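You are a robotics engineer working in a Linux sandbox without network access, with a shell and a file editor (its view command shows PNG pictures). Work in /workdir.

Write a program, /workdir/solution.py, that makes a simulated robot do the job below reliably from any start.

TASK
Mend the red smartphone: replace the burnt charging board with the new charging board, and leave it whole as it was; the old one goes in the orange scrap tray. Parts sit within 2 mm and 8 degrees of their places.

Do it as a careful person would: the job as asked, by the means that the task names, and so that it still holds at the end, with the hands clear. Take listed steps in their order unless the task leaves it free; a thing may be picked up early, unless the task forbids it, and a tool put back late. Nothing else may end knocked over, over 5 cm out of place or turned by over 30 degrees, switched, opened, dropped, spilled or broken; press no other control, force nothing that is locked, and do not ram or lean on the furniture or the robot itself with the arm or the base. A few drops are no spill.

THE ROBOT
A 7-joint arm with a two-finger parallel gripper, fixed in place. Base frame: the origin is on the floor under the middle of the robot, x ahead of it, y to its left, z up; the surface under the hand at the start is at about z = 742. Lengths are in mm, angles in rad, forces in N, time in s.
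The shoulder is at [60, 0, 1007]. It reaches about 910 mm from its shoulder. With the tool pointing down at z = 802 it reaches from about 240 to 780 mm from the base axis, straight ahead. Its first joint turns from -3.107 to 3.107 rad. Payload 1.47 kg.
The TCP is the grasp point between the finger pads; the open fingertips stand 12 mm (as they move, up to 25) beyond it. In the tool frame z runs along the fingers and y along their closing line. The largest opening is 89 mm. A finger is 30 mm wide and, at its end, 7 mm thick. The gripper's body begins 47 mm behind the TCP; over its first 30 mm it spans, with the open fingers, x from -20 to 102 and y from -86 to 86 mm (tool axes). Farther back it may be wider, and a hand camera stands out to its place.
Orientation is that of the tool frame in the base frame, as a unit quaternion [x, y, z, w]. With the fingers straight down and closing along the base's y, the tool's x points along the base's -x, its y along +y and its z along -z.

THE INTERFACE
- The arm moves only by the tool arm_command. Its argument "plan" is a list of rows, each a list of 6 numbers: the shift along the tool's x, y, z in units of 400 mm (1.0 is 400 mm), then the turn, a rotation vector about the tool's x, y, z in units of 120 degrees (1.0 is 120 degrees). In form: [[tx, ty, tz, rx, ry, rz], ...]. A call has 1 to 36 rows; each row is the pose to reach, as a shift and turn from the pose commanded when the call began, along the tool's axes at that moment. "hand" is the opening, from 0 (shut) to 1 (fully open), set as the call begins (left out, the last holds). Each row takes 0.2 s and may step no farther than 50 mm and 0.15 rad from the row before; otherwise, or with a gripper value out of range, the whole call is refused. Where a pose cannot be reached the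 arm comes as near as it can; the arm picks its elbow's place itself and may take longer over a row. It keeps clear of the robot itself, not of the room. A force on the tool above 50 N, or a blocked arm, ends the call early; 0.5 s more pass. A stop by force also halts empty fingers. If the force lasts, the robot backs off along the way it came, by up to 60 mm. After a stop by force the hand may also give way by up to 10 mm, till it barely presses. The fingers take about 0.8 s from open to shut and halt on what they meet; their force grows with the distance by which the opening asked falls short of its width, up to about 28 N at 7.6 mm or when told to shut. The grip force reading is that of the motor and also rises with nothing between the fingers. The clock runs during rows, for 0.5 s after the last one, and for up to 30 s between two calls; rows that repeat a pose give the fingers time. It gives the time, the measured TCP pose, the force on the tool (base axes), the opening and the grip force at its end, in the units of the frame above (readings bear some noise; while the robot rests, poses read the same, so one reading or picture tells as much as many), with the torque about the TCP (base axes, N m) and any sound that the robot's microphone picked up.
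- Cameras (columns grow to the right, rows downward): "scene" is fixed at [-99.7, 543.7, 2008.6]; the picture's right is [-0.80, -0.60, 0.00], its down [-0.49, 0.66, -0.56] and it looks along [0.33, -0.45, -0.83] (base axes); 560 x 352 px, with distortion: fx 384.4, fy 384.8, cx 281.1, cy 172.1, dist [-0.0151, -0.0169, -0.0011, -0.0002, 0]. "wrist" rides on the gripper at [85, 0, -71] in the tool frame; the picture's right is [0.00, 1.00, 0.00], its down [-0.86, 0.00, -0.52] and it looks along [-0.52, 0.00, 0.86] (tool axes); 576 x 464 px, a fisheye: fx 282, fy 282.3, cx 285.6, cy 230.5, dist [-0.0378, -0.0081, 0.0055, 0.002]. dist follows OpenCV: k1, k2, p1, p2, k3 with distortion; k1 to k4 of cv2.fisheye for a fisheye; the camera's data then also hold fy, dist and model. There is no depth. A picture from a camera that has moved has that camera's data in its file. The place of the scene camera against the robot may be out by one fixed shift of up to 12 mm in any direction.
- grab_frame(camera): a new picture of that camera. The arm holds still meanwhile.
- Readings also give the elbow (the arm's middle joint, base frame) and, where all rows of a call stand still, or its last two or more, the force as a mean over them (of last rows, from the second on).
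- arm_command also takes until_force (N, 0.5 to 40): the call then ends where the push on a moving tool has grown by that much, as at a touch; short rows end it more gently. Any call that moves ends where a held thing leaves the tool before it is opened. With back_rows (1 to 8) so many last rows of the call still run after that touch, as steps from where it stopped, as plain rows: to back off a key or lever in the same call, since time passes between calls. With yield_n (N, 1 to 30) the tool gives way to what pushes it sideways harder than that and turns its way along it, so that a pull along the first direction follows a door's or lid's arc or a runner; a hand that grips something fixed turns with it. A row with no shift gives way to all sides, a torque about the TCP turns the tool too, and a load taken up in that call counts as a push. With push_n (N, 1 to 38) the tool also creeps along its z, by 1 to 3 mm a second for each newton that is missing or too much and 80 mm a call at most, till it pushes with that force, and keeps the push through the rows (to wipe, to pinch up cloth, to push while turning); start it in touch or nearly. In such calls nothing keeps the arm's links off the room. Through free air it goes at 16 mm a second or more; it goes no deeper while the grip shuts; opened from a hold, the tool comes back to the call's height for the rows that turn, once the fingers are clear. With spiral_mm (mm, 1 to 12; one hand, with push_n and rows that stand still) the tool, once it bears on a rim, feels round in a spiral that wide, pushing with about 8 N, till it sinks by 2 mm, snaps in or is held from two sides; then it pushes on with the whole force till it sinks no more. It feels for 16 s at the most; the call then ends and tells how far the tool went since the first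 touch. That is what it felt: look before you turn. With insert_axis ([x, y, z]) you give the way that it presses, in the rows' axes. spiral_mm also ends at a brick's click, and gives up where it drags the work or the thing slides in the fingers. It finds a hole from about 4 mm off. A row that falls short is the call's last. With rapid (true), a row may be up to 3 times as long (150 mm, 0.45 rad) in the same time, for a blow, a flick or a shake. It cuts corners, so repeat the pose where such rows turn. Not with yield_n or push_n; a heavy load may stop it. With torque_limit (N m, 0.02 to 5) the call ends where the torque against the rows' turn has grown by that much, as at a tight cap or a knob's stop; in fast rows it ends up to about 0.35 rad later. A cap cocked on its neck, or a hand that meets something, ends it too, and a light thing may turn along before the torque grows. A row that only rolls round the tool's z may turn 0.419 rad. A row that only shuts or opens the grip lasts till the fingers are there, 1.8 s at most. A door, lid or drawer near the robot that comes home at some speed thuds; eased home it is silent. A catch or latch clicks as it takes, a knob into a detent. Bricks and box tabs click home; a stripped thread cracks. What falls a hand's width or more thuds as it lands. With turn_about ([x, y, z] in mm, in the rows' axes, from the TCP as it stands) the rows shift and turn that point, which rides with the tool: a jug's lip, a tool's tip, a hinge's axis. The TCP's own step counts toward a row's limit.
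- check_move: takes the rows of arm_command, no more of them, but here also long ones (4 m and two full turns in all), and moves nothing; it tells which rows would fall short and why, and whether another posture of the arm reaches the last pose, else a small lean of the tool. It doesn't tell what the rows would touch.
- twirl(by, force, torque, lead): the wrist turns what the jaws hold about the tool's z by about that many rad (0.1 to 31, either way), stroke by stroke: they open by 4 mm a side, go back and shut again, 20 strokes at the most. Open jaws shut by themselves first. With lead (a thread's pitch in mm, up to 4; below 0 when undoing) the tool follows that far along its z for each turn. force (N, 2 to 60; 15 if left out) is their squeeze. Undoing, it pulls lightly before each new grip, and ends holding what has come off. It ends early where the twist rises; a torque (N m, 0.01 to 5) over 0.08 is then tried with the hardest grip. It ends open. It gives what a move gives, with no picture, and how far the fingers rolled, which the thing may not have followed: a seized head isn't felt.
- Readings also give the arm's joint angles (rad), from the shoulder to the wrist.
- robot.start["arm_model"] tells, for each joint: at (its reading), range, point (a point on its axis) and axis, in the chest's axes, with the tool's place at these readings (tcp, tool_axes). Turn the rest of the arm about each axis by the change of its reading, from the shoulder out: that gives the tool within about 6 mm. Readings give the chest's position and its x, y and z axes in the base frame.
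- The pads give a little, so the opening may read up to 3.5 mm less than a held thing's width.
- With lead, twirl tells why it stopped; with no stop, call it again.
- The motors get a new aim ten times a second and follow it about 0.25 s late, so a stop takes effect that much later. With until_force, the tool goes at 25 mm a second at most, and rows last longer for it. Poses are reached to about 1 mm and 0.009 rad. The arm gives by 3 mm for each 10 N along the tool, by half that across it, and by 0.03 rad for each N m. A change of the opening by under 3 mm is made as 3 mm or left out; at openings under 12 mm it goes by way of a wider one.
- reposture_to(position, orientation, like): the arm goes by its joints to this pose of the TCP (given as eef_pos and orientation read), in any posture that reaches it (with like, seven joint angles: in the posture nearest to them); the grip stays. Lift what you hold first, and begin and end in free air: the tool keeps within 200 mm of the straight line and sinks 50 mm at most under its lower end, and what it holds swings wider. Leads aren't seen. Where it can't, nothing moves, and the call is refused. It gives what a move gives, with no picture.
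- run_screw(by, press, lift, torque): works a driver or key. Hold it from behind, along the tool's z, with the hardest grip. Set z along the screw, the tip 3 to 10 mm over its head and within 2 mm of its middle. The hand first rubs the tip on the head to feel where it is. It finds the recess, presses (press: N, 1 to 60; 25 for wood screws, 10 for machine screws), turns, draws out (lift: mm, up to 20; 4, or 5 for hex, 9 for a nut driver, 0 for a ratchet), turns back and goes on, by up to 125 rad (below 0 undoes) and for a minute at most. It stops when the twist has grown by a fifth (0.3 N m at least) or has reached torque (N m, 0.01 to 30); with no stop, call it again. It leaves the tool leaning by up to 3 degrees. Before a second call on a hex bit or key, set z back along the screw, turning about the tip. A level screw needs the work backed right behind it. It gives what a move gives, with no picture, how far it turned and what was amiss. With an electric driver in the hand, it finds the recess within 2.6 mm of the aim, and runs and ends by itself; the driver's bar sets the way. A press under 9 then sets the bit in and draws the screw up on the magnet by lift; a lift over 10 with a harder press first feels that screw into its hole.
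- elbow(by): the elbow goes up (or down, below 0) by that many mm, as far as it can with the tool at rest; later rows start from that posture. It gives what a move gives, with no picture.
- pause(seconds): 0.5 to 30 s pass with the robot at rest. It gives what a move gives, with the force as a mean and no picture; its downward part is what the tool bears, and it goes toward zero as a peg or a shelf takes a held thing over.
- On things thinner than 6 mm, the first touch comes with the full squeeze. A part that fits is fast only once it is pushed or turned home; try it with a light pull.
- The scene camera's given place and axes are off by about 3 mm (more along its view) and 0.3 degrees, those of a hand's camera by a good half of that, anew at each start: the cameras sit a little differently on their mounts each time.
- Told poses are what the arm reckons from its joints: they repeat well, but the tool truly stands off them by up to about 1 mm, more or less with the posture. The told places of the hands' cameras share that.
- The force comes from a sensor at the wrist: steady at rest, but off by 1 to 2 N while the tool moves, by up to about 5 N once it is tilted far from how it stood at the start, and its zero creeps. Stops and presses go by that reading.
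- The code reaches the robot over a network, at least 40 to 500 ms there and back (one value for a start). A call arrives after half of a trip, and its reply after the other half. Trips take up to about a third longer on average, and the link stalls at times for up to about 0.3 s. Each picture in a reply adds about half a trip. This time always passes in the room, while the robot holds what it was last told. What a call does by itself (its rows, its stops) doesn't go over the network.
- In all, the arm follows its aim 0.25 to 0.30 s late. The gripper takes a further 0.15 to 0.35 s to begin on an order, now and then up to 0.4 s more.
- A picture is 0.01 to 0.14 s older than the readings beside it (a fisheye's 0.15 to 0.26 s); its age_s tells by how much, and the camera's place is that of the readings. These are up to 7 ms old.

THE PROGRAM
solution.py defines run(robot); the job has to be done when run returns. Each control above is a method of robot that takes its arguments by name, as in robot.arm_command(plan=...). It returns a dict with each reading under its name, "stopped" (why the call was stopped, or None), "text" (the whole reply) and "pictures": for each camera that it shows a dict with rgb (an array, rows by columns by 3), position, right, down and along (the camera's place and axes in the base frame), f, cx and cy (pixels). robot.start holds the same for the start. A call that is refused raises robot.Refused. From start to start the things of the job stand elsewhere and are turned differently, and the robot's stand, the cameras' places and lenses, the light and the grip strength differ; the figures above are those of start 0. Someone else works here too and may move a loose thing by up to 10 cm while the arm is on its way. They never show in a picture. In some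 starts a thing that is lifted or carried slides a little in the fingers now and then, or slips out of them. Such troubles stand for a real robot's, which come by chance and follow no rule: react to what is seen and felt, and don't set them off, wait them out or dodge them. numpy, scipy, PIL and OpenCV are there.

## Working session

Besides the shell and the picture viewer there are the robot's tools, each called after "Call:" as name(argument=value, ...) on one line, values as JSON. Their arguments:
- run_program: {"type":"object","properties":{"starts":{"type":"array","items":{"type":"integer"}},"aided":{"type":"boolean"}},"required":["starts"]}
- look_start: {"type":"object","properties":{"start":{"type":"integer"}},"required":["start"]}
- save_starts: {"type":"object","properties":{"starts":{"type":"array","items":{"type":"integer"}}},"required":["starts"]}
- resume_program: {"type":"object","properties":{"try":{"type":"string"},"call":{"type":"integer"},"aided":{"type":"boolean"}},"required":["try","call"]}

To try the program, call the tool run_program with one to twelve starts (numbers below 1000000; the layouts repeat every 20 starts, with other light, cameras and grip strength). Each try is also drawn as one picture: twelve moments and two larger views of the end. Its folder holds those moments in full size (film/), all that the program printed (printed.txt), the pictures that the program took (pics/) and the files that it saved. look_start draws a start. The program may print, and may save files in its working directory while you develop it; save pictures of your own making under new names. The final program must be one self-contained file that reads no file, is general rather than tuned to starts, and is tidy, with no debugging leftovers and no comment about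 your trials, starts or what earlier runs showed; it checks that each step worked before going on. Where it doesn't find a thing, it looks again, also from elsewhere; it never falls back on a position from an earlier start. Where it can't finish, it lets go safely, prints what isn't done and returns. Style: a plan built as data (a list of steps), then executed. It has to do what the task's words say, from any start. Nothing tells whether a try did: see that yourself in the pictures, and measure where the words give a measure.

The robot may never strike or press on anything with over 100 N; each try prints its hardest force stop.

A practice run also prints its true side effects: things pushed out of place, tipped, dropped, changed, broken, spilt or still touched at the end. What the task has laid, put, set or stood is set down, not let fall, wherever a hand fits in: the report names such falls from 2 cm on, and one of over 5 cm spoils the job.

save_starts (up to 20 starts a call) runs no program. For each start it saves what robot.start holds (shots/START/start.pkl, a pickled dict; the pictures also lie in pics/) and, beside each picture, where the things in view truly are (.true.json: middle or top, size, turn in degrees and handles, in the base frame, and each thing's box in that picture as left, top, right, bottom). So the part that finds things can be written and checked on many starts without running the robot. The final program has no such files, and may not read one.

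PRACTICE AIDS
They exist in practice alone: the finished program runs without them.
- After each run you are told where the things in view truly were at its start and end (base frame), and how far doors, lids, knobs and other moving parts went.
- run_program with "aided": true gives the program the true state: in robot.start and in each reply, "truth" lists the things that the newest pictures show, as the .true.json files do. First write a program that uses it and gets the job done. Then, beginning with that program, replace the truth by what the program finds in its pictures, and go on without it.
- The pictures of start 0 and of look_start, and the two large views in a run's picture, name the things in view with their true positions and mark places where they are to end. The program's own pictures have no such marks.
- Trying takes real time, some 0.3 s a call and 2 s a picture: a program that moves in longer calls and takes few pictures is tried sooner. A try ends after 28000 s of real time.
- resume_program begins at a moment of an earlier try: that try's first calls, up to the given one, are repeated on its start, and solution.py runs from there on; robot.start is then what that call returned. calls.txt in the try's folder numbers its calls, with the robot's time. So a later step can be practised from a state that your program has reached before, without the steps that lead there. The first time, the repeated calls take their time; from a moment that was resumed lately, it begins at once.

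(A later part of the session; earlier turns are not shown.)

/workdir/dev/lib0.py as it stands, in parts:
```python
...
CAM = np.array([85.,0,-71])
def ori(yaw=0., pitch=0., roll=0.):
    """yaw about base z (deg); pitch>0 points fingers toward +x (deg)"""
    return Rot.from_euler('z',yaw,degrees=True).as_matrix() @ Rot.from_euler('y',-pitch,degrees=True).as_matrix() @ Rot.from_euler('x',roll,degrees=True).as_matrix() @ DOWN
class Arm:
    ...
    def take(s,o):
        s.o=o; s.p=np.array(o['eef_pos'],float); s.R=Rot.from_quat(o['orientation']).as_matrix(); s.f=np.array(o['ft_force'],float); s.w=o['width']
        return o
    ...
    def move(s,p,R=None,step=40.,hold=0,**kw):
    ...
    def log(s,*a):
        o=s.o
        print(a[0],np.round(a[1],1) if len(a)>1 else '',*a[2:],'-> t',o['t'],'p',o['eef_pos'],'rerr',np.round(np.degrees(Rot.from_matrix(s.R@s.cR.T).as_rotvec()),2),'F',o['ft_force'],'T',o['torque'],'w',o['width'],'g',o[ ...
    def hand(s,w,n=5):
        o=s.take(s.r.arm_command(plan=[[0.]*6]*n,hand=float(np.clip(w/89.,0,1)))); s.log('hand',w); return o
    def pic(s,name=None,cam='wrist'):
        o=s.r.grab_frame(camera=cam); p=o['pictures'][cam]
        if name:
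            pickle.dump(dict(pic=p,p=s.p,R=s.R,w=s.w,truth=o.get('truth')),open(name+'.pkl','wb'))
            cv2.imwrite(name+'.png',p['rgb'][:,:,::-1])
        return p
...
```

```bash
cd /workdir; ls runs/003_start1 runs/003_start1/*/; head -c 5000 runs/003_start1/printed.txt | cut -c1-1200; cat runs/003_start1/calls.txt | head -8 | cut -c1-400
```

```text
runs/003_start1:
calls.txt
film
film.png
leaf0.pkl
leaf0.png
leaf1.pkl
leaf1.png
leaf2.pkl
leaf2.png
leaf3.pkl
leaf3.png
leaf4.pkl
leaf4.png
leaf5.pkl
leaf5.png
leaf6.pkl
leaf6.png
leaf7.pkl
leaf7.png
leaf8.pkl
leaf8.png
ph0.pkl
ph0.png
ph1.pkl
ph1.png
ph2.pkl
ph2.png
ph3.pkl
ph3.png
pics
printed.txt
solution.py

runs/003_start1/film/:
00_0s.png
01_7s.png
02_7s.png
03_12s.png
04_12s.png
05_19s.png
06_19s.png
07_26s.png
08_26s.png
09_32s.png
10_32s.png
11_35s.png

runs/003_start1/pics/:
000_scene.json
000_scene.png
000_wrist.json
000_wrist.png
003_wrist.json
003_wrist.png
006_wrist.json
006_wrist.png
008_wrist.json
008_wrist.png
011_wrist.json
011_wrist.png
013_wrist.json
013_wrist.png
015_wrist.json
015_wrist.png
018_wrist.json
018_wrist.png
020_wrist.json
020_wrist.png
022_wrist.json
022_wrist.png
026_wrist.json
026_wrist.png
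028_wrist.json
028_wrist.png
031_wrist.json
031_wrist.png
033_wrist.json
033_wrist.png
034_wrist.json
034_wrist.png
[{'name': 'new charging board', 'centre': [495.0, 122.0, 744.0], 'size': [50.0, 17.0, 5.0], 'yaw': -96.0, 'tilt': 0, 'foot_top_z': [742.0, 747.0]}, {'name': 'battery cover', 'centre': [470.0, 300.0, 769.0], 'size': [60.0, 126.0, 8.0], 'yaw': -90.0, 'tilt': 0, 'foot_top_z': [765.0, 773.0]}, {'name': 'orange scrap tray', 'top': [400.0, 168.0, 746.0], 'size': [100.0, 76.0], 'yaw': -14.0}, {'name': 'scrap tray', 'centre': [400.0, 168.0, 752.0], 'size': [110.0, 85.0, 20.0], 'yaw': -14.0, 'tilt': 0, 'foot_top_z': [742.0, 762.0]}, {'name': 'white plug', 'centre': [444.0, 42.0, 746.0], 'size': [16.0, 8.0, 45.0], 'yaw': 0.0, 'tilt': 90, 'foot_top_z': [742.0, 750.0]}, {'name': 'black plug', 'centre': [396.0, 44.0, 748.0], 'size': [12.0, 12.0, 50.0], 'yaw': 0.0, 'tilt': 90, 'foot_top_z': [741.0, 754.0]}, {'name': 'yellow plug', 'centre': [348.0, 44.0, 748.0], 'size': [12.0, 12.0, 50.0], 'yaw': 0.0, 'tilt': 90, 'foot_top_z': [741.0, 754.0]}, {'name': 'red plug', 'centre': [300.0, 44.0, 748.0], 'size': [12.0, 12.0, 50.0], 'yaw': 0.0, 'tilt': 90, 'foot_top_z': [741.0, 754.0]}, {'name': 'leaflet', 'centre': [745.0, 404.0, 873.0], 'size': [420.0, 193.0, 265.0], 'yaw': -92.0, 'tilt': 0, 'foot_top_z
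move [ 450  350 1000] {} -> t 1.7 p [449.8, 350.6, 1000.0] rerr [ 0.04 -0.02  0.25] F [-0.6, 0.2, 0.2] T [-0.03, -0.05, 0.0] w 88.9 g 0.1 stop None {}
t: 1.7
eef_pos: [449.8, 350.6, 1000.0]
orientation: [-0.002, 0.954, 0.001, 0.301]
ft_force: [-0.6, 0.2, 0.2]
torque: [-0.03, -0.05, 0.0]
width: 88.9
grip_force: 0.1
joint angles: [0.56, -0.086, 0.298, 2.201, -0.677, 0.716, -1.829]
elbow: [72.8, 25.9, 1303.1]
joints allow a turn about the tool's z of: [4.887, -1.222]
chest position: [-0.0, 0.2, 1006.8]
chest axes: [[1.0, 0.0001, 0.0], [-0.0001, 1.0, 0.0], [0.0, 0.0, 1.0]]
dict_keys(['stopped', 'text', 't', 'eef_pos', 'orientation', 'ft_force', 'torque', 'width', 'grip_force', 'joint angles', 'elbow', "joints allow a turn about the tool's z of", 'chest position', 'chest axes', 'truth', 'pictures'])
move [ 644.8  404.  1017. ] {} -> t 4.1 p [645.2, 403.4, 1016.4] rerr [ 0.04 -0.02  0.25] F [-0.3, -0.2, 0.1] T [0.02, -0.03, 0.03] w 88.9 g 0.0 stop None {'mean force': [0.32, -0.14, 0.16]}
move [ 757.1  544.  1009.5] {} -> t 6.9 p [704.8, 476.5, 1014.1] rerr [ 0.25 -0.17 -0.04] F [0.1, 0.0, 0.3] T [0.0, 0.03, 0.01] w 88.9 g 0.1 stop None {}
move [ 757.1  449.  1009.5] {} -> t 10.0 p [704.5, 382.2, 1012.6] rerr [ 0.14 -0.02 -0.07] F [-0.1, -0.3, -0.2] T [0.02, -0.01, 0.04] w 88.9 g 0.1 stop None {'mean force': [-0.31, -0.3, -0.18]}
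move [ 757.1  354.  1009.5] {} -> t 12.1 p [704.1, 287.4, 1012.8] rerr [ 0.18 -0.02 -0.18] F [-0.2, -0.1, 0.1] T [-0.01, -0.02, 0.03] w 88.9 g 0.1 stop None {'mean force': [-0.02, -0.4, 0.11]}
move [ 757.1  264.  1009.5] {} -> t 14.2 p [704.2, 197.7, 1012.1] rerr [ 0.18 -0.02 -0.18] F [-0.2, -0.1, -0.3] T [0.02, -0.06, 0.03] w 88.9 g 0.2 stop None {'mean force': [-0.26, -0.41, -0.03]}
move [684.1 264.  926.3] {} -> t 16.4 p [630.9, 197.4, 928.7] rerr [ 0.18 -0.02 -0.18] F [-0.2, -0.4, 0.3] T [0.05, 0.0, 0.05] w 88.9 g 0.1 stop None {'mean force': [-0.48, -0.33, 0.08]}
move [684.1 354.  926.3] {} -> t 18.5 p [631.7, 288.1, 929.0] rerr [ 0.18 -0.02 -0.18] F [0.1, -0.5, 0.2] T [0.06, 0.03, 0.06] w 88.9 g 0.0 stop None {'mean force': [-0.03, -0.16, 0.09]}
move [684.1 449.  926.3] {} -> t 20.7 p [631.7, 383.0, 929.3] rerr [ 0.18 -0.02 -0.18] F [-0.3, -0.4, -0.4] T [0.04, -0.06, 0.04] w 88.9 g 0.1 stop None {'mean force': [-0.41, -0.02, -0.12]}
move [684.1 544.  926.3] {} -> t 22.9 p [631.2, 477.5, 929.4] rerr [ 0.14 -0.02 -0.07] F [0.0, -0.3, -0.2] T [0.01, -0.03, 0.04] w 88.9 g 0.0 stop None {'mean force': [0.08, -0.12, 0.19]}
move [450 300 950] {} -> t 25.8 p [396.7, 234.0, 952.5] rerr [ 0.34 -0.46  0.11] F [-0.3, -0.3, 0.2] T [0.03, -0.03, 0.0] w 88.9 g 0.1 stop None {}
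move [525.6 300.  854.2] {} -> t 27.8 p [473.1, 233.7, 856.3] rerr [ 0.   -0.19  0.  ] F [-0.3, -0.2, -0.3] T [0.03, -0.03, 0.0] w 88.9 g 0.1 stop None {'mean force': [-0.15, -0.19, -0.4]}
move [493.7 300.  799.4] {} -> t 29.7 p [441.5, 234.1, 802.3] rerr [ 0.23  0.06 -0.03] F [0.0, 0.1, -0.1] T [-0.01, 0.0, 0.0] w 88.9 g 0.0 stop None {'mean force': [0.03, -0.01, -0.4]}
move [563.7 300.  799.4] {} -> t 31.6 p [510.9, 233.9, 801.5] rerr [ 0.23  0.06 -0.03] F [-0.5, -0.1, -0.1] T [0.02, -0.08, 0.0] w 88.9 g 0.1 stop None {'mean force': [-0.01, -0.24, -0.1]}
move [485. 300. 799.] {} -> t 33.8 p [432.3, 234.4, 801.5] rerr [ 0.34  0.   -0.11] F [-0.2, -0.2, -0.3] T [0.02, -0.04, 0.0] w 88.9 g 0.1 stop None {'mean force': [-0.14, -0.47, 0.01]}
t: 33.8
eef_pos: [432.3, 234.4, 801.5]
orientation: [0.001, 1.0, 0.003, 0.0]
ft_force: [-0.2, -0.2, -0.3]
mean force: [-0.14, -0.47, 0.01]
torque: [0.02, -0.04, 0.0]
width: 88.9
grip_force: 0.1
joint angles: [0.298, 0.188, 0.258, 2.354, -0.075, 0.604, -2.525]
elbow: [156.0, 44.0, 1285.0]
joints allow a turn about the tool's z of: [5.76, -0.524]
chest position: [-0.0, 0.2, 1006.8]
chest axes: [
1 1.7 s arm_command
2 4.1 s arm_command
3 4.3 s grab_frame
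4 6.9 s arm_command
5 7.1 s grab_frame
6 10.0 s arm_command
7 10.2 s grab_frame
8 12.1 s arm_command
```

View /workdir/runs/003_start1/leaf0.png

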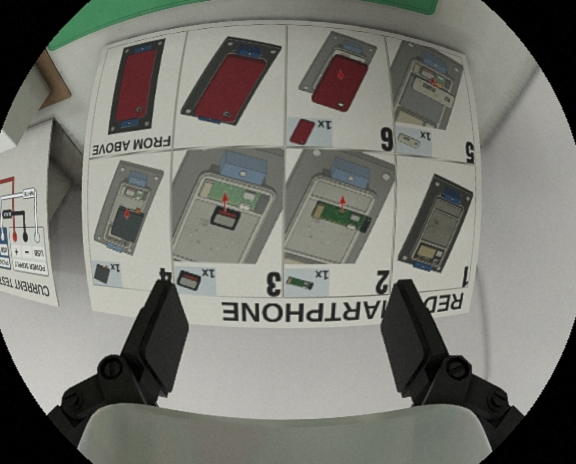

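View /workdir/runs/003_start1/film.png

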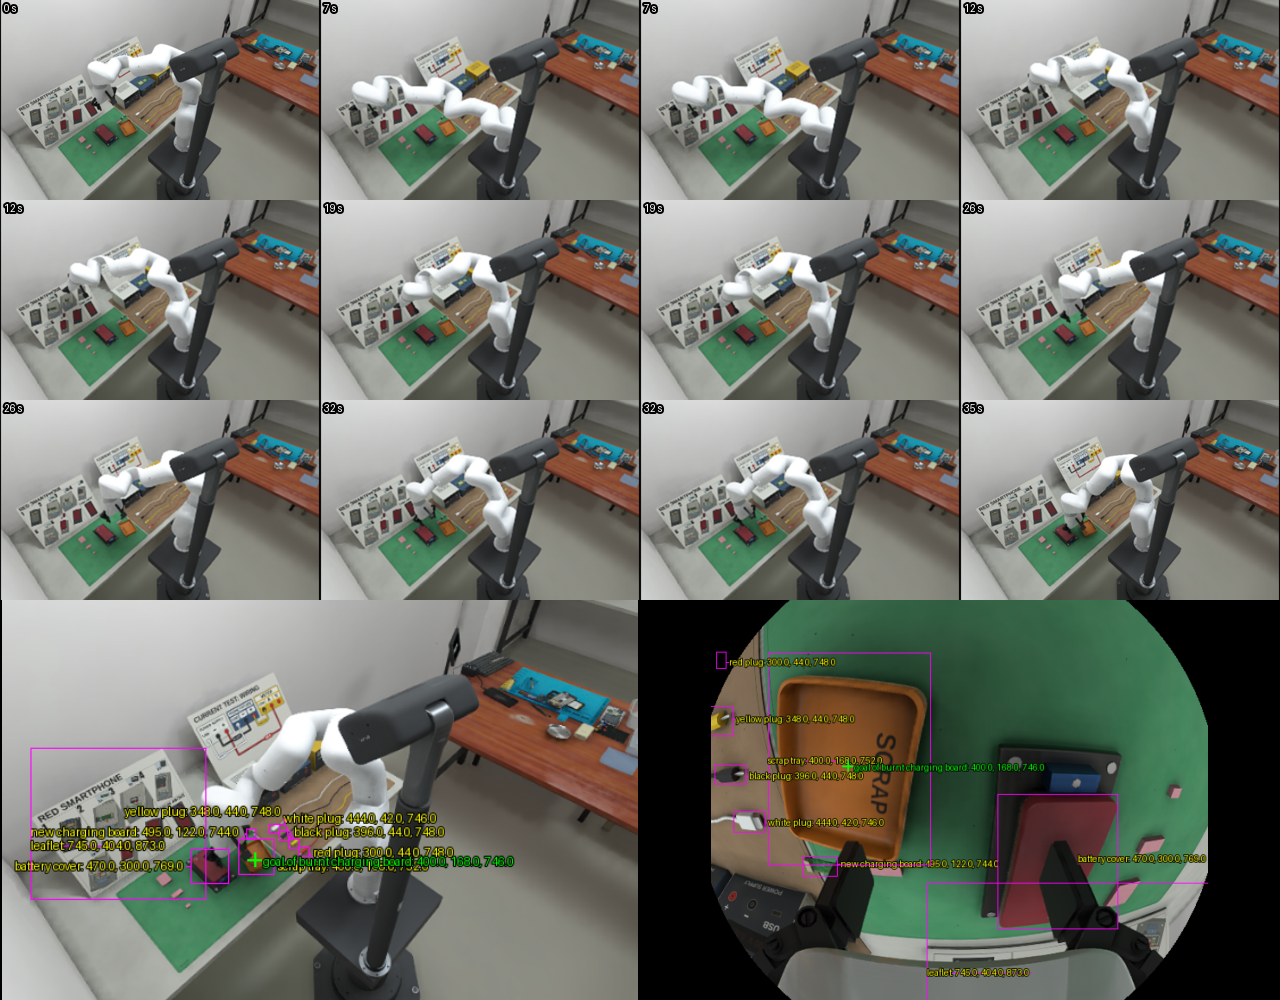

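```bash
cd /workdir; cat > dev/cam.py <<'EOF'
import numpy as np, cv2, pickle
def project(pic,P):
    P=np.asarray(P,float); d=P-pic['position']
    x=d@pic['right']; y=d@pic['down']; z=d@pic['along']; k=pic['dist']
    if pic['model']=='fisheye':
        r=np.hypot(x,y); th=np.arctan2(r,z); t2=th*th
        s=th*(1+t2*(k[0]+t2*(k[1]+t2*(k[2]+t2*k[3]))))/np.maximum(r,1e-9)
        u,v=x*s,y*s
    else:
        a,b=x/z,y/z; r2=a*a+b*b; g=1+r2*(k[0]+r2*(k[1]+r2*k[4]))
        u=a*g+2*k[2]*a*b+k[3]*(r2+2*a*a); v=b*g+k[2]*(r2+2*b*b)+2*k[3]*a*b
    return np.stack([pic['f']*u+pic['cx'],pic['fy']*v+pic['cy']],-1)
def plane(pic,o,ex,ey,w,h,res,interp=cv2.INTER_CUBIC):
    xs=(np.arange(int(w/res))+.5)*res-w/2; ys=(np.arange(int(h/res))+.5)*res-h/2
    P=np.array(o,float)+xs[None,:,None]*np.array(ex,float)+ys[:,None,None]*np.array(ey,float)
    uv=project(pic,P).astype(np.float32)
    return cv2.remap(pic['rgb'],uv[...,0],uv[...,1],interp)
def load(f): return pickle.load(open(f,'rb'))
EOF
python3 -c "
import sys; sys.path.insert(0,'dev')
from cam import *
for k in range(9):
    p=load(f'runs/003_start1/leaf{k}.pkl')['pic']
    im=plane(p,[745,404,873],[-0.035,-1,0],[-0.57,0.02,-0.82],460,340,0.33)
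    cv2.imwrite(f'view/l{k}.png',im[:,:,::-1])
"
```

```text
(no output)
```

View /workdir/view/l0.png

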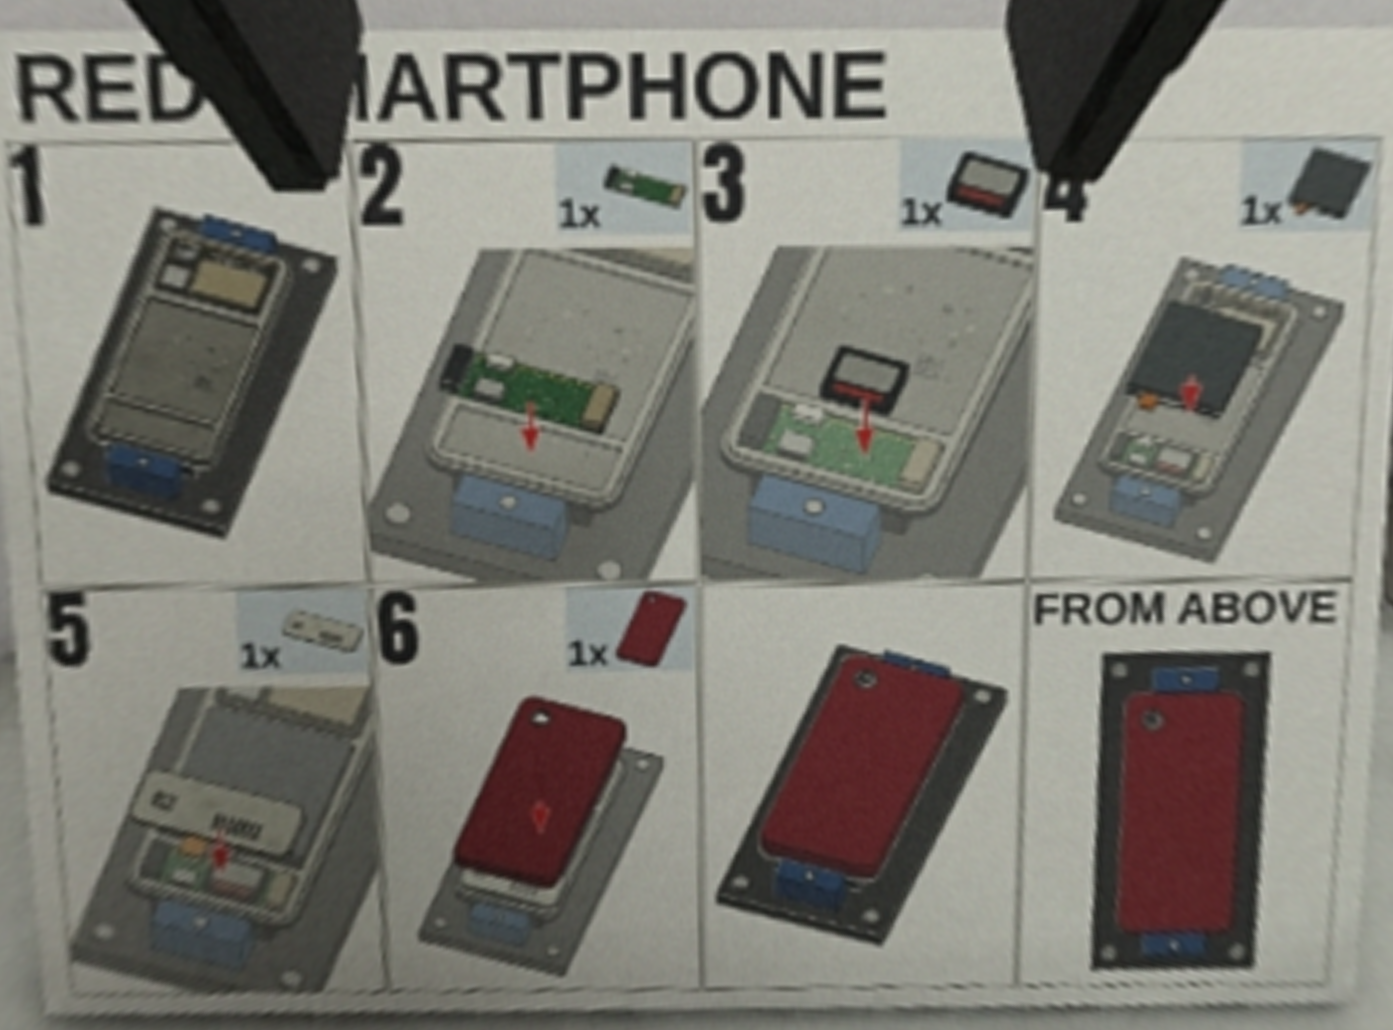

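```bash
cd /workdir; python3 -c "
import sys; sys.path.insert(0,'dev')
from cam import *
a=cv2.imread('view/l2.png');b=cv2.imread('view/l1.png');c=cv2.imread('view/l8.png');d=cv2.imread('view/l3.png')
cv2.imwrite('view/a.png',np.vstack([np.hstack([b[130:600,350:1050],d[130:600,950:1390]]),np.hstack([c[560:1030,0:700],a[130:600,0:440]])]))
ims=[]
for k in range(4):
    p=load(f'runs/003_start1/ph{k}.pkl')['pic']
    ims.append(p['rgb'][:,:,::-1])
cv2.imwrite('view/b.png',np.vstack([np.hstack(ims[:2]),np.hstack(ims[2:])]))
"
```

```text
(no output)
```

View /workdir/view/a.png

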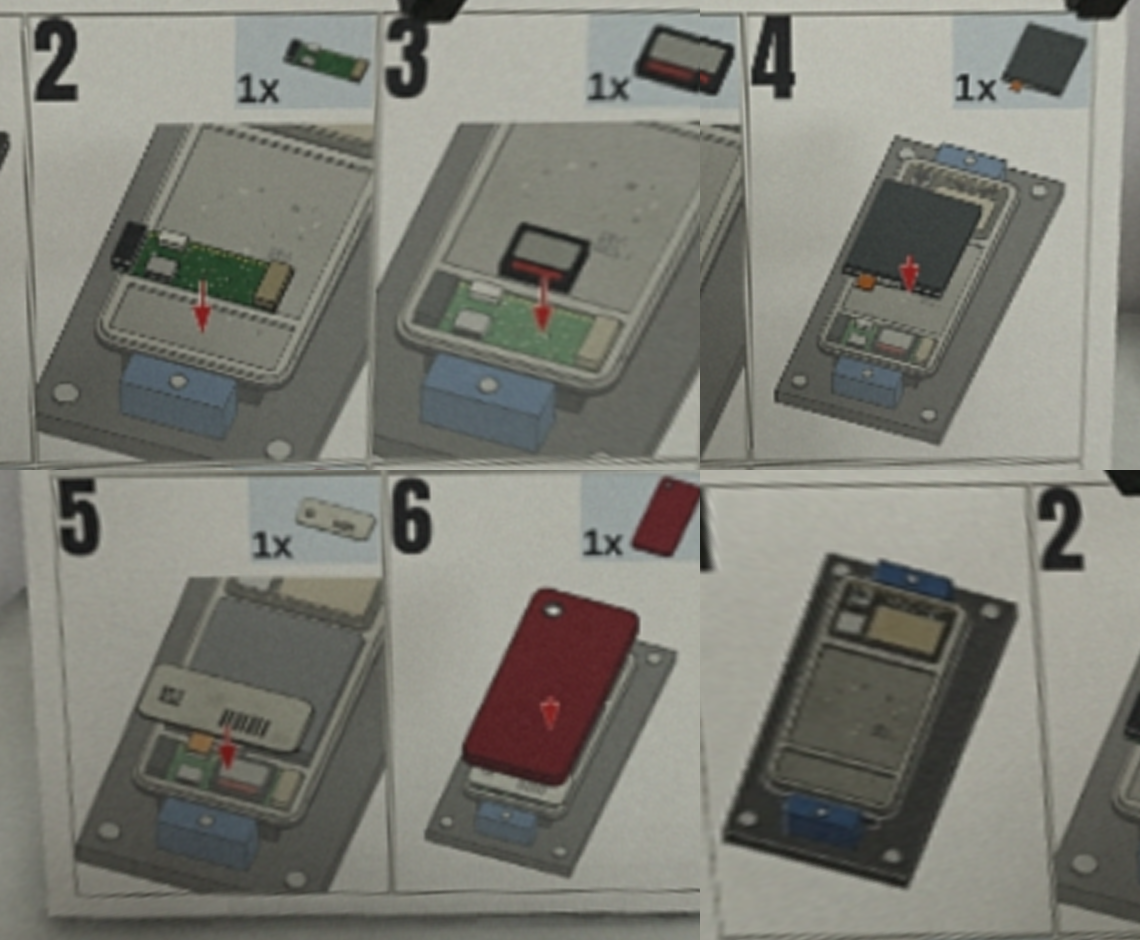

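View /workdir/view/b.png

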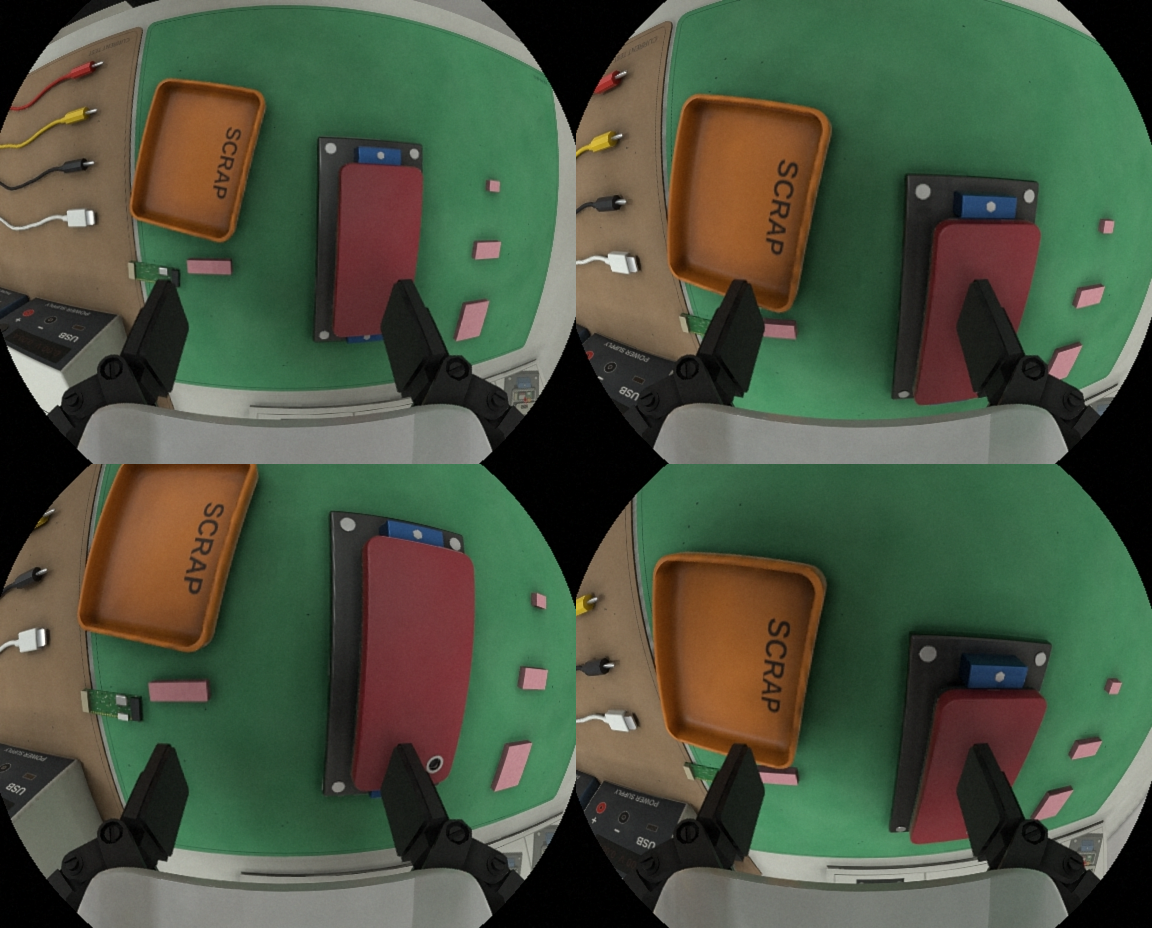

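```bash
cd /workdir; cat > dev/e2.py <<'EOF'
def run(robot):
    a=Arm(robot)
    R=ori(0,0)
    a.move([350,330,850],R)
    for w in [89,75,62,52,40,25,15,0]:
        a.hand(w,6)
        a.move([350,330,775],R,hold=1)
        o=a.move([350,330,745],R,step=2,until_force=2)
        if w==89: print(o['text'])
        o=a.take(robot.pause(seconds=0.5)); a.log('pause')
        a.move(a.cp+[0,0,10],R,hold=2)
        a.cp=a.p.copy()
        a.pic(f'fing{w}')
    a.hand(89)
    a.move([350,330,850],R)
    for d in [(0.5,0,0),(0.5,0,0),(0.5,0,0),(-0.5,0,0),(-0.5,0,0),(0,0.5,0),(0,0.5,0),(0,-0.5,0),(0,0,0.5),(0,0,0.5),(0,0,-0.5),(0,0,-.5)]:
        a.move(a.cp+d,R)
    for j,(cam,pt) in enumerate([([470,300,980],-25),([470,400,900],-15),([470,200,900],-15),([400,300,870],0)]):
        R=ori(0,pt)
        a.move(np.array(cam)-R@CAM,R,hold=2); a.pic(f'ph{j}')
EOF
cat dev/lib0.py dev/e2.py > solution.py
```

```text
(no output)
```

Call:
run_program(starts=[1], aided=true)

```text
start 1: the program ran to its end; ended at 98 s after 71 calls; force stops 0; side effects: none; picture: runs/004_start1/film.png
truly, at the start (base frame, mm): new charging board middle [495.0, 122.0, 744.0], turned -96.0 degrees; battery cover middle [470.0, 300.0, 769.0], turned -90.0 degrees; orange scrap tray top [400.0, 168.0, 746.0], turned -14.0 degrees; scrap tray middle [400.0, 168.0, 752.0], turned -14.0 degrees; white plug middle [444.0, 42.0, 746.0], turned 0.0 degrees; black plug middle [396.0, 44.0, 748.0], turned 0.0 degrees; yellow plug middle [348.0, 44.0, 748.0], turned 0.0 degrees; red plug middle [300.0, 44.0, 748.0], turned 0.0 degrees; leaflet middle [745.0, 404.0, 873.0], turned -92.0 degrees
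truly, at the end (base frame, mm): new charging board middle [495.0, 122.0, 744.0], turned -96.0 degrees; battery cover middle [470.0, 300.0, 769.0], turned -90.0 degrees; orange scrap tray top [400.0, 168.0, 746.0], turned -14.0 degrees; scrap tray middle [400.0, 168.0, 752.0], turned -14.0 degrees; white plug middle [444.0, 42.0, 746.0], turned 0.0 degrees; leaflet middle [745.0, 404.0, 873.0], turned -92.0 degrees; black plug middle [396.0, 44.0, 748.0], turned 0.0 degrees; yellow plug middle [348.0, 44.0, 748.0], turned 0.0 degrees; red plug middle [300.0, 44.0, 748.0], turned 0.0 degrees
-0.2] T [0.01, -0.03, 0.01] w 88.9 g 0.1 stop None {}
move [351. 330. 850.] {} -> t 78.4 p [350.8, 329.6, 850.4] rerr [ 0.    0.   -0.11] F [-0.4, 0.0, -0.2] T [-0.01, -0.08, 0.01] w 88.9 g 0.0 stop None {}
move [351.5 330.  850. ] {} -> t 79.4 p [351.7, 330.0, 850.3] rerr [ 0.    0.   -0.11] F [-0.3, -0.2, -0.4] T [0.03, -0.04, 0.01] w 88.9 g 0.1 stop None {}
move [351. 330. 850.] {} -> t 80.4 p [351.7, 330.1, 850.3] rerr [ 0.    0.   -0.11] F [-0.3, -0.1, -0.4] T [0.01, -0.05, 0.0] w 88.9 g 0.1 stop None {}
move [350.5 330.  850. ] {} -> t 81.4 p [350.2, 330.4, 850.4] rerr [ 0.    0.   -0.11] F [-0.3, -0.1, -0.2] T [0.02, -0.05, 0.0] w 88.9 g 0.0 stop None {}
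move [350.5 330.5 850. ] {} -> t 82.3 p [350.3, 330.3, 850.3] rerr [ 0.    0.   -0.11] F [-0.4, -0.1, -0.3] T [0.01, -0.06, 0.0] w 88.9 g 0.1 stop None {}
move [350.5 331.  850. ] {} -> t 83.3 p [350.2, 331.8, 850.3] rerr [ 0.    0.11 -0.11] F [-0.3, 0.0, -0.2] T [-0.01, -0.06, 0.0] w 88.9 g 0.2 stop None {}
move [350.5 330.5 850. ] {} -> t 84.3 p [350.3, 330.2, 850.3] rerr [ 0.    0.   -0.11] F [-0.1, 0.0, -0.1] T [0.0, -0.02, 0.01] w 88.9 g 0.2 stop None {}
move [350.5 330.5 850.5] {} -> t 85.3 p [350.2, 330.3, 850.2] rerr [ 0.    0.   -0.11] F [-0.1, 0.0, -0.1] T [-0.01, -0.02, 0.0] w 88.9 g 0.0 stop None {}
move [350.5 330.5 851. ] {} -> t 86.3 p [350.1, 330.2, 851.3] rerr [ 0.    0.   -0.11] F [-0.3, 0.0, -0.2] T [0.0, -0.04, 0.01] w 88.9 g 0.1 stop None {}
move [350.5 330.5 850.5] {} -> t 87.3 p [350.2, 330.4, 850.4] rerr [ 0.    0.   -0.11] F [-0.5, 0.0, 0.0] T [-0.01, -0.08, 0.01] w 88.9 g 0.1 stop None {}
move [350.5 330.5 850. ] {} -> t 88.3 p [350.2, 330.4, 850.5] rerr [ 0.    0.   -0.11] F [-0.5, 0.1, -0.2] T [-0.02, -0.08, 0.01] w 88.9 g 0.0 stop None {}
move [517.  300.  879.7] {} -> t 90.4 p [516.7, 299.9, 879.5] rerr [0.   0.18 0.  ] F [0.2, 0.2, -0.3] T [-0.04, 0.04, 0.01] w 88.9 g 0.1 stop None {'mean force': [-0.26, -0.13, -0.03]}
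move [533.7 400.  809.4] {} -> t 92.9 p [533.8, 400.3, 809.6] rerr [ 0.24 -0.07  0.08] F [0.0, -0.4, -0.2] T [0.06, 0.0, -0.02] w 88.9 g 0.1 stop None {'mean force': [0.13, 0.14, -0.18]}
move [533.7 200.  809.4] {} -> t 95.5 p [533.3, 200.1, 809.5] rerr [ 0.23  0.06 -0.03] F [-0.6, 0.1, -0.5] T [-0.02, -0.07, -0.01] w 88.9 g 0.1 stop None {'mean force': [-0.5, -0.6, -0.5]}
move [485. 300. 799.] {} -> t 97.7 p [484.3, 300.3, 798.9] rerr [ 0.23  0.11 -0.23] F [-0.3, -0.3, 0.2] T [0.04, -0.05, 0.0] w 88.9 g 0.1 stop None {'mean force': [-0.25, 0.02, 0.02]}
```

```bash
cd /workdir; cat runs/004_start1/printed.txt | cut -c1-230 | sed "s/{'mean force'/{m/"
```

```text
move [350 330 850] {} -> t 1.9 p [349.9, 330.2, 850.4] rerr [-0.11  0.   -0.23] F [-0.6, 0.2, 0.2] T [-0.03, -0.09, 0.01] w 88.9 g 0.2 stop None {}
hand 89 -> t 3.9 p [349.6, 330.0, 850.1] rerr [ 0.    0.   -0.11] F [-0.5, -0.4, 0.3] T [0.06, -0.08, -0.01] w 88.9 g 0.0 stop None {m: [-0.41, -0.37, 0.29]}
move [350 330 775] {} -> t 5.3 p [349.9, 330.0, 775.1] rerr [ 0.    0.   -0.11] F [-0.2, -0.3, 0.0] T [0.05, -0.03, 0.0] w 88.9 g 0.1 stop None {}
move [350 330 745] {'until_force': 2} -> t 8.5 p [349.6, 330.0, 754.2] rerr [ 0.    0.   -0.23] F [-0.7, -0.6, 0.9] T [0.04, -0.1, -0.01] w 88.9 g 0.0 stop stopped in row 12: the force on the tool changed by as much as was asked; 
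t: 8.5
eef_pos: [349.6, 330.0, 754.2]
orientation: [0.002, 1.0, 0.0, 0.0]
ft_force: [-0.7, -0.6, 0.9]
torque: [0.04, -0.1, -0.01]
width: 88.9
grip_force: 0.0
joint angles: [0.637, 0.312, 0.202, 2.361, -0.134, 0.478, -2.19]
elbow: [166.2, 90.9, 1269.9]
joints allow a turn about the tool's z of: [5.934, -1.571]
chest position: [-0.0, 0.2, 1006.8]
chest axes: [[1.0, 0.0, 0.0], [0.0, 1.0, 0.0], [0.0, 0.0, 1.0]]
stopped in row 12: the force on the tool changed by as much as was asked; the commanded pose now lies on the row's line, as far along as the tool got
pause  -> t 9.7 p [349.5, 330.1, 754.2] rerr [ 0.    0.   -0.11] F [-0.6, -0.5, 0.7] T [0.05, -0.09, -0.01] w 88.9 g 0.1 stop None {m: [-0.51, -0.54, 0.72]}
move [349.6 330.  764.2] {} -> t 11.1 p [349.5, 330.0, 763.3] rerr [-0.11  0.   -0.11] F [-0.3, -0.2, -0.1] T [0.01, -0.03, 0.02] w 88.9 g 0.0 stop None {m: [-0.18, -0.06, -0.02]}
hand 75 -> t 13.8 p [349.7, 330.1, 764.7] rerr [ 0.    0.   -0.11] F [-0.1, 0.2, -0.1] T [-0.03, -0.01, 0.01] w 74.9 g 0.0 stop None {m: [-0.02, 0.1, -0.15]}
move [350 330 775] {} -> t 15.0 p [350.1, 330.1, 775.6] rerr [ 0.    0.   -0.23] F [0.0, -0.2, 0.1] T [0.02, -0.01, 0.0] w 74.9 g 0.0 stop None {}
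move [350 330 745] {'until_force': 2} -> t 17.8 p [350.4, 329.9, 759.2] rerr [ 0.    0.   -0.23] F [-0.3, -0.1, 0.5] T [0.03, -0.05, 0.0] w 74.9 g 0.2 stop stopped in row 10: the force on the tool changed by as much as was asked; 
pause  -> t 19.0 p [350.4, 329.8, 759.2] rerr [ 0.    0.   -0.11] F [-0.3, -0.4, 0.3] T [0.04, -0.06, 0.01] w 74.9 g 0.2 stop None {m: [-0.26, -0.36, 0.22]}
move [350.4 329.9 769.2] {} -> t 20.4 p [350.4, 329.7, 769.5] rerr [ 0.    0.   -0.11] F [-0.3, -0.2, -0.1] T [0.03, -0.05, -0.01] w 74.9 g 0.1 stop None {m: [-0.39, -0.32, 0.05]}
hand 62 -> t 23.3 p [350.4, 329.8, 769.4] rerr [ 0.    0.   -0.11] F [-0.2, -0.3, -0.2] T [0.04, -0.04, -0.01] w 61.9 g 0.0 stop None {m: [-0.27, -0.31, -0.13]}
move [350 330 775] {} -> t 24.5 p [349.8, 330.3, 774.5] rerr [ 0.    0.   -0.23] F [-0.2, 0.2, -0.4] T [-0.04, -0.03, 0.0] w 61.9 g 0.1 stop None {}
move [350 330 745] {'until_force': 2} -> t 26.8 p [349.9, 330.7, 762.6] rerr [ 0.    0.   -0.23] F [-0.3, -0.8, 0.5] T [0.1, -0.05, 0.0] w 61.9 g 0.1 stop stopped in row 8: the force on the tool changed by as much as was asked; th
pause  -> t 28.1 p [349.9, 330.7, 762.6] rerr [ 0.    0.   -0.11] F [-0.3, -0.5, 0.1] T [0.08, -0.03, 0.0] w 61.9 g 0.0 stop None {m: [-0.22, -0.6, 0.2]}
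move [349.9 330.7 772.6] {} -> t 29.5 p [349.7, 330.3, 772.4] rerr [ 0.    0.   -0.11] F [-0.2, -0.2, -0.1] T [0.03, -0.03, 0.0] w 61.9 g 0.0 stop None {m: [-0.33, -0.22, -0.16]}
hand 52 -> t 32.0 p [349.8, 330.4, 772.6] rerr [ 0.    0.   -0.11] F [-0.1, -0.1, -0.2] T [0.02, -0.03, 0.0] w 51.8 g 0.0 stop None {m: [-0.18, -0.18, -0.21]}
move [350 330 775] {} -> t 33.2 p [349.8, 330.4, 774.5] rerr [ 0.    0.   -0.11] F [0.0, -0.1, -0.3] T [0.02, 0.0, 0.0] w 51.8 g 0.0 stop None {}
move [350 330 745] {'until_force': 2} -> t 35.4 p [350.3, 330.4, 764.5] rerr [ 0.    0.   -0.23] F [-0.2, -0.1, 0.6] T [-0.01, -0.04, 0.01] w 51.8 g 0.1 stop stopped in row 7: the force on the tool changed by as much as was asked;
pause  -> t 36.7 p [350.2, 330.4, 764.5] rerr [ 0.    0.   -0.23] F [-0.2, 0.1, 0.2] T [-0.01, -0.04, 0.0] w 51.8 g 0.0 stop None {m: [-0.18, 0.07, 0.22]}
move [350.3 330.4 774.5] {} -> t 38.0 p [349.9, 330.0, 774.3] rerr [ 0.    0.   -0.11] F [-0.1, 0.0, -0.1] T [-0.01, -0.03, 0.02] w 51.8 g 0.1 stop None {m: [-0.02, -0.02, 0.22]}
hand 40 -> t 40.8 p [349.9, 330.0, 774.3] rerr [ 0.    0.   -0.11] F [-0.2, 0.0, 0.0] T [-0.01, -0.04, 0.02] w 40.0 g 0.1 stop None {m: [-0.16, 0.02, -0.1]}
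move [350 330 775] {} -> t 41.9 p [349.8, 330.1, 775.5] rerr [ 0.    0.   -0.11] F [-0.1, 0.0, -0.3] T [-0.01, -0.03, 0.02] w 40.0 g 0.1 stop None {}
move [350 330 745] {'until_force': 2} -> t 44.0 p [350.1, 330.0, 766.1] rerr [ 0.    0.   -0.23] F [-0.7, -0.6, 1.0] T [0.02, -0.1, 0.0] w 40.0 g 0.1 stop stopped in row 7: the force on the tool changed by as much as was asked; th
pause  -> t 45.3 p [350.1, 330.1, 766.1] rerr [ 0.    0.   -0.11] F [-0.6, -0.4, 0.4] T [0.02, -0.08, 0.01] w 40.0 g 0.1 stop None {m: [-0.51, -0.36, 0.39]}
move [350.1 330.  776.1] {} -> t 46.6 p [349.8, 329.8, 776.2] rerr [ 0.    0.   -0.11] F [-0.7, -0.4, -0.4] T [0.06, -0.11, 0.01] w 40.0 g 0.0 stop None {m: [-0.74, -0.45, 0.0]}
hand 25 -> t 49.4 p [349.8, 329.8, 776.2] rerr [ 0.    0.   -0.11] F [-0.7, -0.5, -0.4] T [0.09, -0.12, 0.02] w 24.8 g 0.1 stop None {m: [-0.7, -0.5, -0.36]}
move [350 330 775] {} -> t 50.6 p [350.6, 330.7, 775.2] rerr [ 0.    0.   -0.11] F [-0.5, -0.3, -0.1] T [0.04, -0.1, 0.01] w 24.8 g 0.0 stop None {}
move [350 330 745] {'until_force': 2} -> t 52.5 p [350.6, 330.4, 767.2] rerr [ 0.    0.   -0.23] F [-0.7, 0.0, 0.9] T [-0.04, -0.09, 0.0] w 24.8 g 0.1 stop stopped in row 6: the force on the tool changed by as much as was asked; t
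pause  -> t 53.8 p [350.6, 330.5, 767.2] rerr [ 0.    0.   -0.11] F [-0.5, 0.3, 0.2] T [-0.05, -0.07, 0.01] w 24.8 g 0.1 stop None {m: [-0.46, 0.15, 0.45]}
move [350.6 330.4 777.2] {} -> t 55.2 p [350.6, 330.4, 776.7] rerr [ 0.    0.   -0.11] F [-0.3, -0.1, -0.3] T [0.0, -0.06, 0.0] w 24.8 g 0.1 stop None {m: [-0.32, -0.17, -0.1]}
hand 15 -> t 57.9 p [350.6, 330.4, 776.6] rerr [ 0.    0.   -0.11] F [-0.3, -0.1, -0.2] T [0.01, -0.07, 0.0] w 14.8 g 0.0 stop None {m: [-0.27, -0.14, -0.25]}
move [350 330 775] {} -> t 59.1 p [349.8, 330.0, 775.4] rerr [ 0.    0.   -0.11] F [-0.3, -0.2, -0.3] T [0.02, -0.06, 0.0] w 14.8 g 0.1 stop None {}
move [350 330 745] {'until_force': 2} -> t 61.0 p [349.8, 329.9, 767.1] rerr [ 0.    0.   -0.23] F [0.0, -0.1, 0.1] T [-0.01, -0.03, 0.01] w 14.8 g 0.0 stop stopped in row 6: the force on the tool changed by as much as was asked; 
pause  -> t 62.3 p [349.8, 330.0, 767.1] rerr [ 0.    0.   -0.11] F [-0.1, -0.1, -0.2] T [-0.01, -0.03, 0.02] w 14.8 g 0.0 stop None {m: [-0.05, -0.09, -0.2]}
move [349.8 329.9 777.1] {} -> t 63.6 p [349.8, 329.7, 776.8] rerr [ 0.    0.   -0.11] F [-0.2, 0.3, 0.0] T [-0.05, -0.05, 0.0] w 14.8 g 0.1 stop None {m: [-0.23, 0.18, 0.01]}
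hand 0 -> t 66.4 p [349.8, 329.7, 776.7] rerr [ 0.    0.   -0.11] F [-0.2, 0.3, 0.0] T [-0.05, -0.04, -0.01] w 0.0 g 22.4 stop None {m: [-0.15, 0.31, -0.07]}
move [350 330 775] {} -> t 67.6 p [350.3, 330.3, 775.8] rerr [ 0.    0.   -0.11] F [-0.2, -0.2, 0.1] T [0.02, -0.03, 0.0] w 0.0 g 23.0 stop None {}
move [350 330 745] {'until_force': 2} -> t 69.7 p [350.0, 330.5, 766.0] rerr [-0.11  0.   -0.11] F [-0.5, -0.1, 1.0] T [0.01, -0.08, 0.01] w 0.0 g 22.4 stop stopped in row 7: the force on the tool changed by as much as was asked; 
pause  -> t 70.9 p [350.0, 330.5, 766.0] rerr [ 0.    0.   -0.11] F [-0.5, -0.2, 0.6] T [0.01, -0.06, 0.01] w 0.0 g 23.3 stop None {m: [-0.39, -0.11, 0.65]}
move [350.  330.5 776. ] {} -> t 72.3 p [350.4, 330.1, 776.2] rerr [ 0.    0.   -0.11] F [-0.3, -0.2, -0.1] T [0.02, -0.05, 0.0] w 0.0 g 22.4 stop None {m: [-0.5, -0.2, -0.08]}
hand 89 -> t 75.3 p [350.3, 330.0, 776.1] rerr [ 0.    0.   -0.11] F [-0.3, -0.2, -0.2] T [0.01, -0.06, 0.0] w 88.9 g 0.0 stop None {m: [-0.36, -0.19, -0.17]}
move [350 330 850] {} -> t 76.5 p [349.1, 329.6, 850.5] rerr [ 0.11 -0.11 -0.11] F [-0.1, -0.2, -0.1] T [0.01, -0.02, 0.0] w 88.9 g 0.1 stop None {}
move [350.5 330.  850. ] {} -> t 77.4 p [350.0, 330.1, 850.4] rerr [ 0.    0.   -0.11] F [-0.1, -0.1, -0.2] T [0.01, -0.03, 0.01] w 88.9 g 0.1 stop None {}
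move [351. 330. 850.] {} -> t 78.4 p [350.8, 329.6, 850.4] rerr [ 0.    0.   -0.11] F [-0.4, 0.0, -0.2] T [-0.01, -0.08, 0.01] w 88.9 g 0.0 stop None {}
move [351.5 330.  850. ] {} -> t 79.4 p [351.7, 330.0, 850.3] rerr [ 0.    0.   -0.11] F [-0.3, -0.2, -0.4] T [0.03, -0.04, 0.01] w 88.9 g 0.1 stop None {}
move [351. 330. 850.] {} -> t 80.4 p [351.7, 330.1, 850.3] rerr [ 0.    0.   -0.11] F [-0.3, -0.1, -0.4] T [0.01, -0.05, 0.0] w 88.9 g 0.1 stop None {}
move [350.5 330.  850. ] {} -> t 81.4 p [350.2, 330.4, 850.4] rerr [ 0.    0.   -0.11] F [-0.3, -0.1, -0.2] T [0.02, -0.05, 0.0] w 88.9 g 0.0 stop None {}
move [350.5 330.5 850. ] {} -> t 82.3 p [350.3, 330.3, 850.3] rerr [ 0.    0.   -0.11] F [-0.4, -0.1, -0.3] T [0.01, -0.06, 0.0] w 88.9 g 0.1 stop None {}
move [350.5 331.  850. ] {} -> t 83.3 p [350.2, 331.8, 850.3] rerr [ 0.    0.11 -0.11] F [-0.3, 0.0, -0.2] T [-0.01, -0.06, 0.0] w 88.9 g 0.2 stop None {}
move [350.5 330.5 850. ] {} -> t 84.3 p [350.3, 330.2, 850.3] rerr [ 0.    0.   -0.11] F [-0.1, 0.0, -0.1] T [0.0, -0.02, 0.01] w 88.9 g 0.2 stop None {}
move [350.5 330.5 850.5] {} -> t 85.3 p [350.2, 330.3, 850.2] rerr [ 0.    0.   -0.11] F [-0.1, 0.0, -0.1] T [-0.01, -0.02, 0.0] w 88.9 g 0.0 stop None {}
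move [350.5 330.5 851. ] {} -> t 86.3 p [350.1, 330.2, 851.3] rerr [ 0.    0.   -0.11] F [-0.3, 0.0, -0.2] T [0.0, -0.04, 0.01] w 88.9 g 0.1 stop None {}
move [350.5 330.5 850.5] {} -> t 87.3 p [350.2, 330.4, 850.4] rerr [ 0.    0.   -0.11] F [-0.5, 0.0, 0.0] T [-0.01, -0.08, 0.01] w 88.9 g 0.1 stop None {}
move [350.5 330.5 850. ] {} -> t 88.3 p [350.2, 330.4, 850.5] rerr [ 0.    0.   -0.11] F [-0.5, 0.1, -0.2] T [-0.02, -0.08, 0.01] w 88.9 g 0.0 stop None {}
move [517.  300.  879.7] {} -> t 90.4 p [516.7, 299.9, 879.5] rerr [0.   0.18 0.  ] F [0.2, 0.2, -0.3] T [-0.04, 0.04, 0.01] w 88.9 g 0.1 stop None {m: [-0.26, -0.13, -0.03]}
move [533.7 400.  809.4] {} -> t 92.9 p [533.8, 400.3, 809.6] rerr [ 0.24 -0.07  0.08] F [0.0, -0.4, -0.2] T [0.06, 0.0, -0.02] w 88.9 g 0.1 stop None {m: [0.13, 0.14, -0.18]}
move [533.7 200.  809.4] {} -> t 95.5 p [533.3, 200.1, 809.5] rerr [ 0.23  0.06 -0.03] F [-0.6, 0.1, -0.5] T [-0.02, -0.07, -0.01] w 88.9 g 0.1 stop None {m: [-0.5, -0.6, -0.5]}
move [485. 300. 799.] {} -> t 97.7 p [484.3, 300.3, 798.9] rerr [ 0.23  0.11 -0.23] F [-0.3, -0.3, 0.2] T [0.04, -0.05, 0.0] w 88.9 g 0.1 stop None {m: [-0.25, 0.02, 0.02]}
```

```bash
cd /workdir
python3 - <<'EOF'
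import sys; sys.path.insert(0,'dev')
from cam import *
ims=[]
for k in range(3):
    p=load(f'runs/004_start1/ph{k}.pkl')['pic']
    im=plane(p,[470,300,748],[0,-1,0],[-1,0,0],300,200,0.3)[:,:,::-1].copy()
    ims.append(im)
cv2.imwrite('view/a.png',np.vstack([ims[0],np.hstack([ims[1][:,:500],ims[2][:,500:]])]))
EOF
```

```text
(no output)
```

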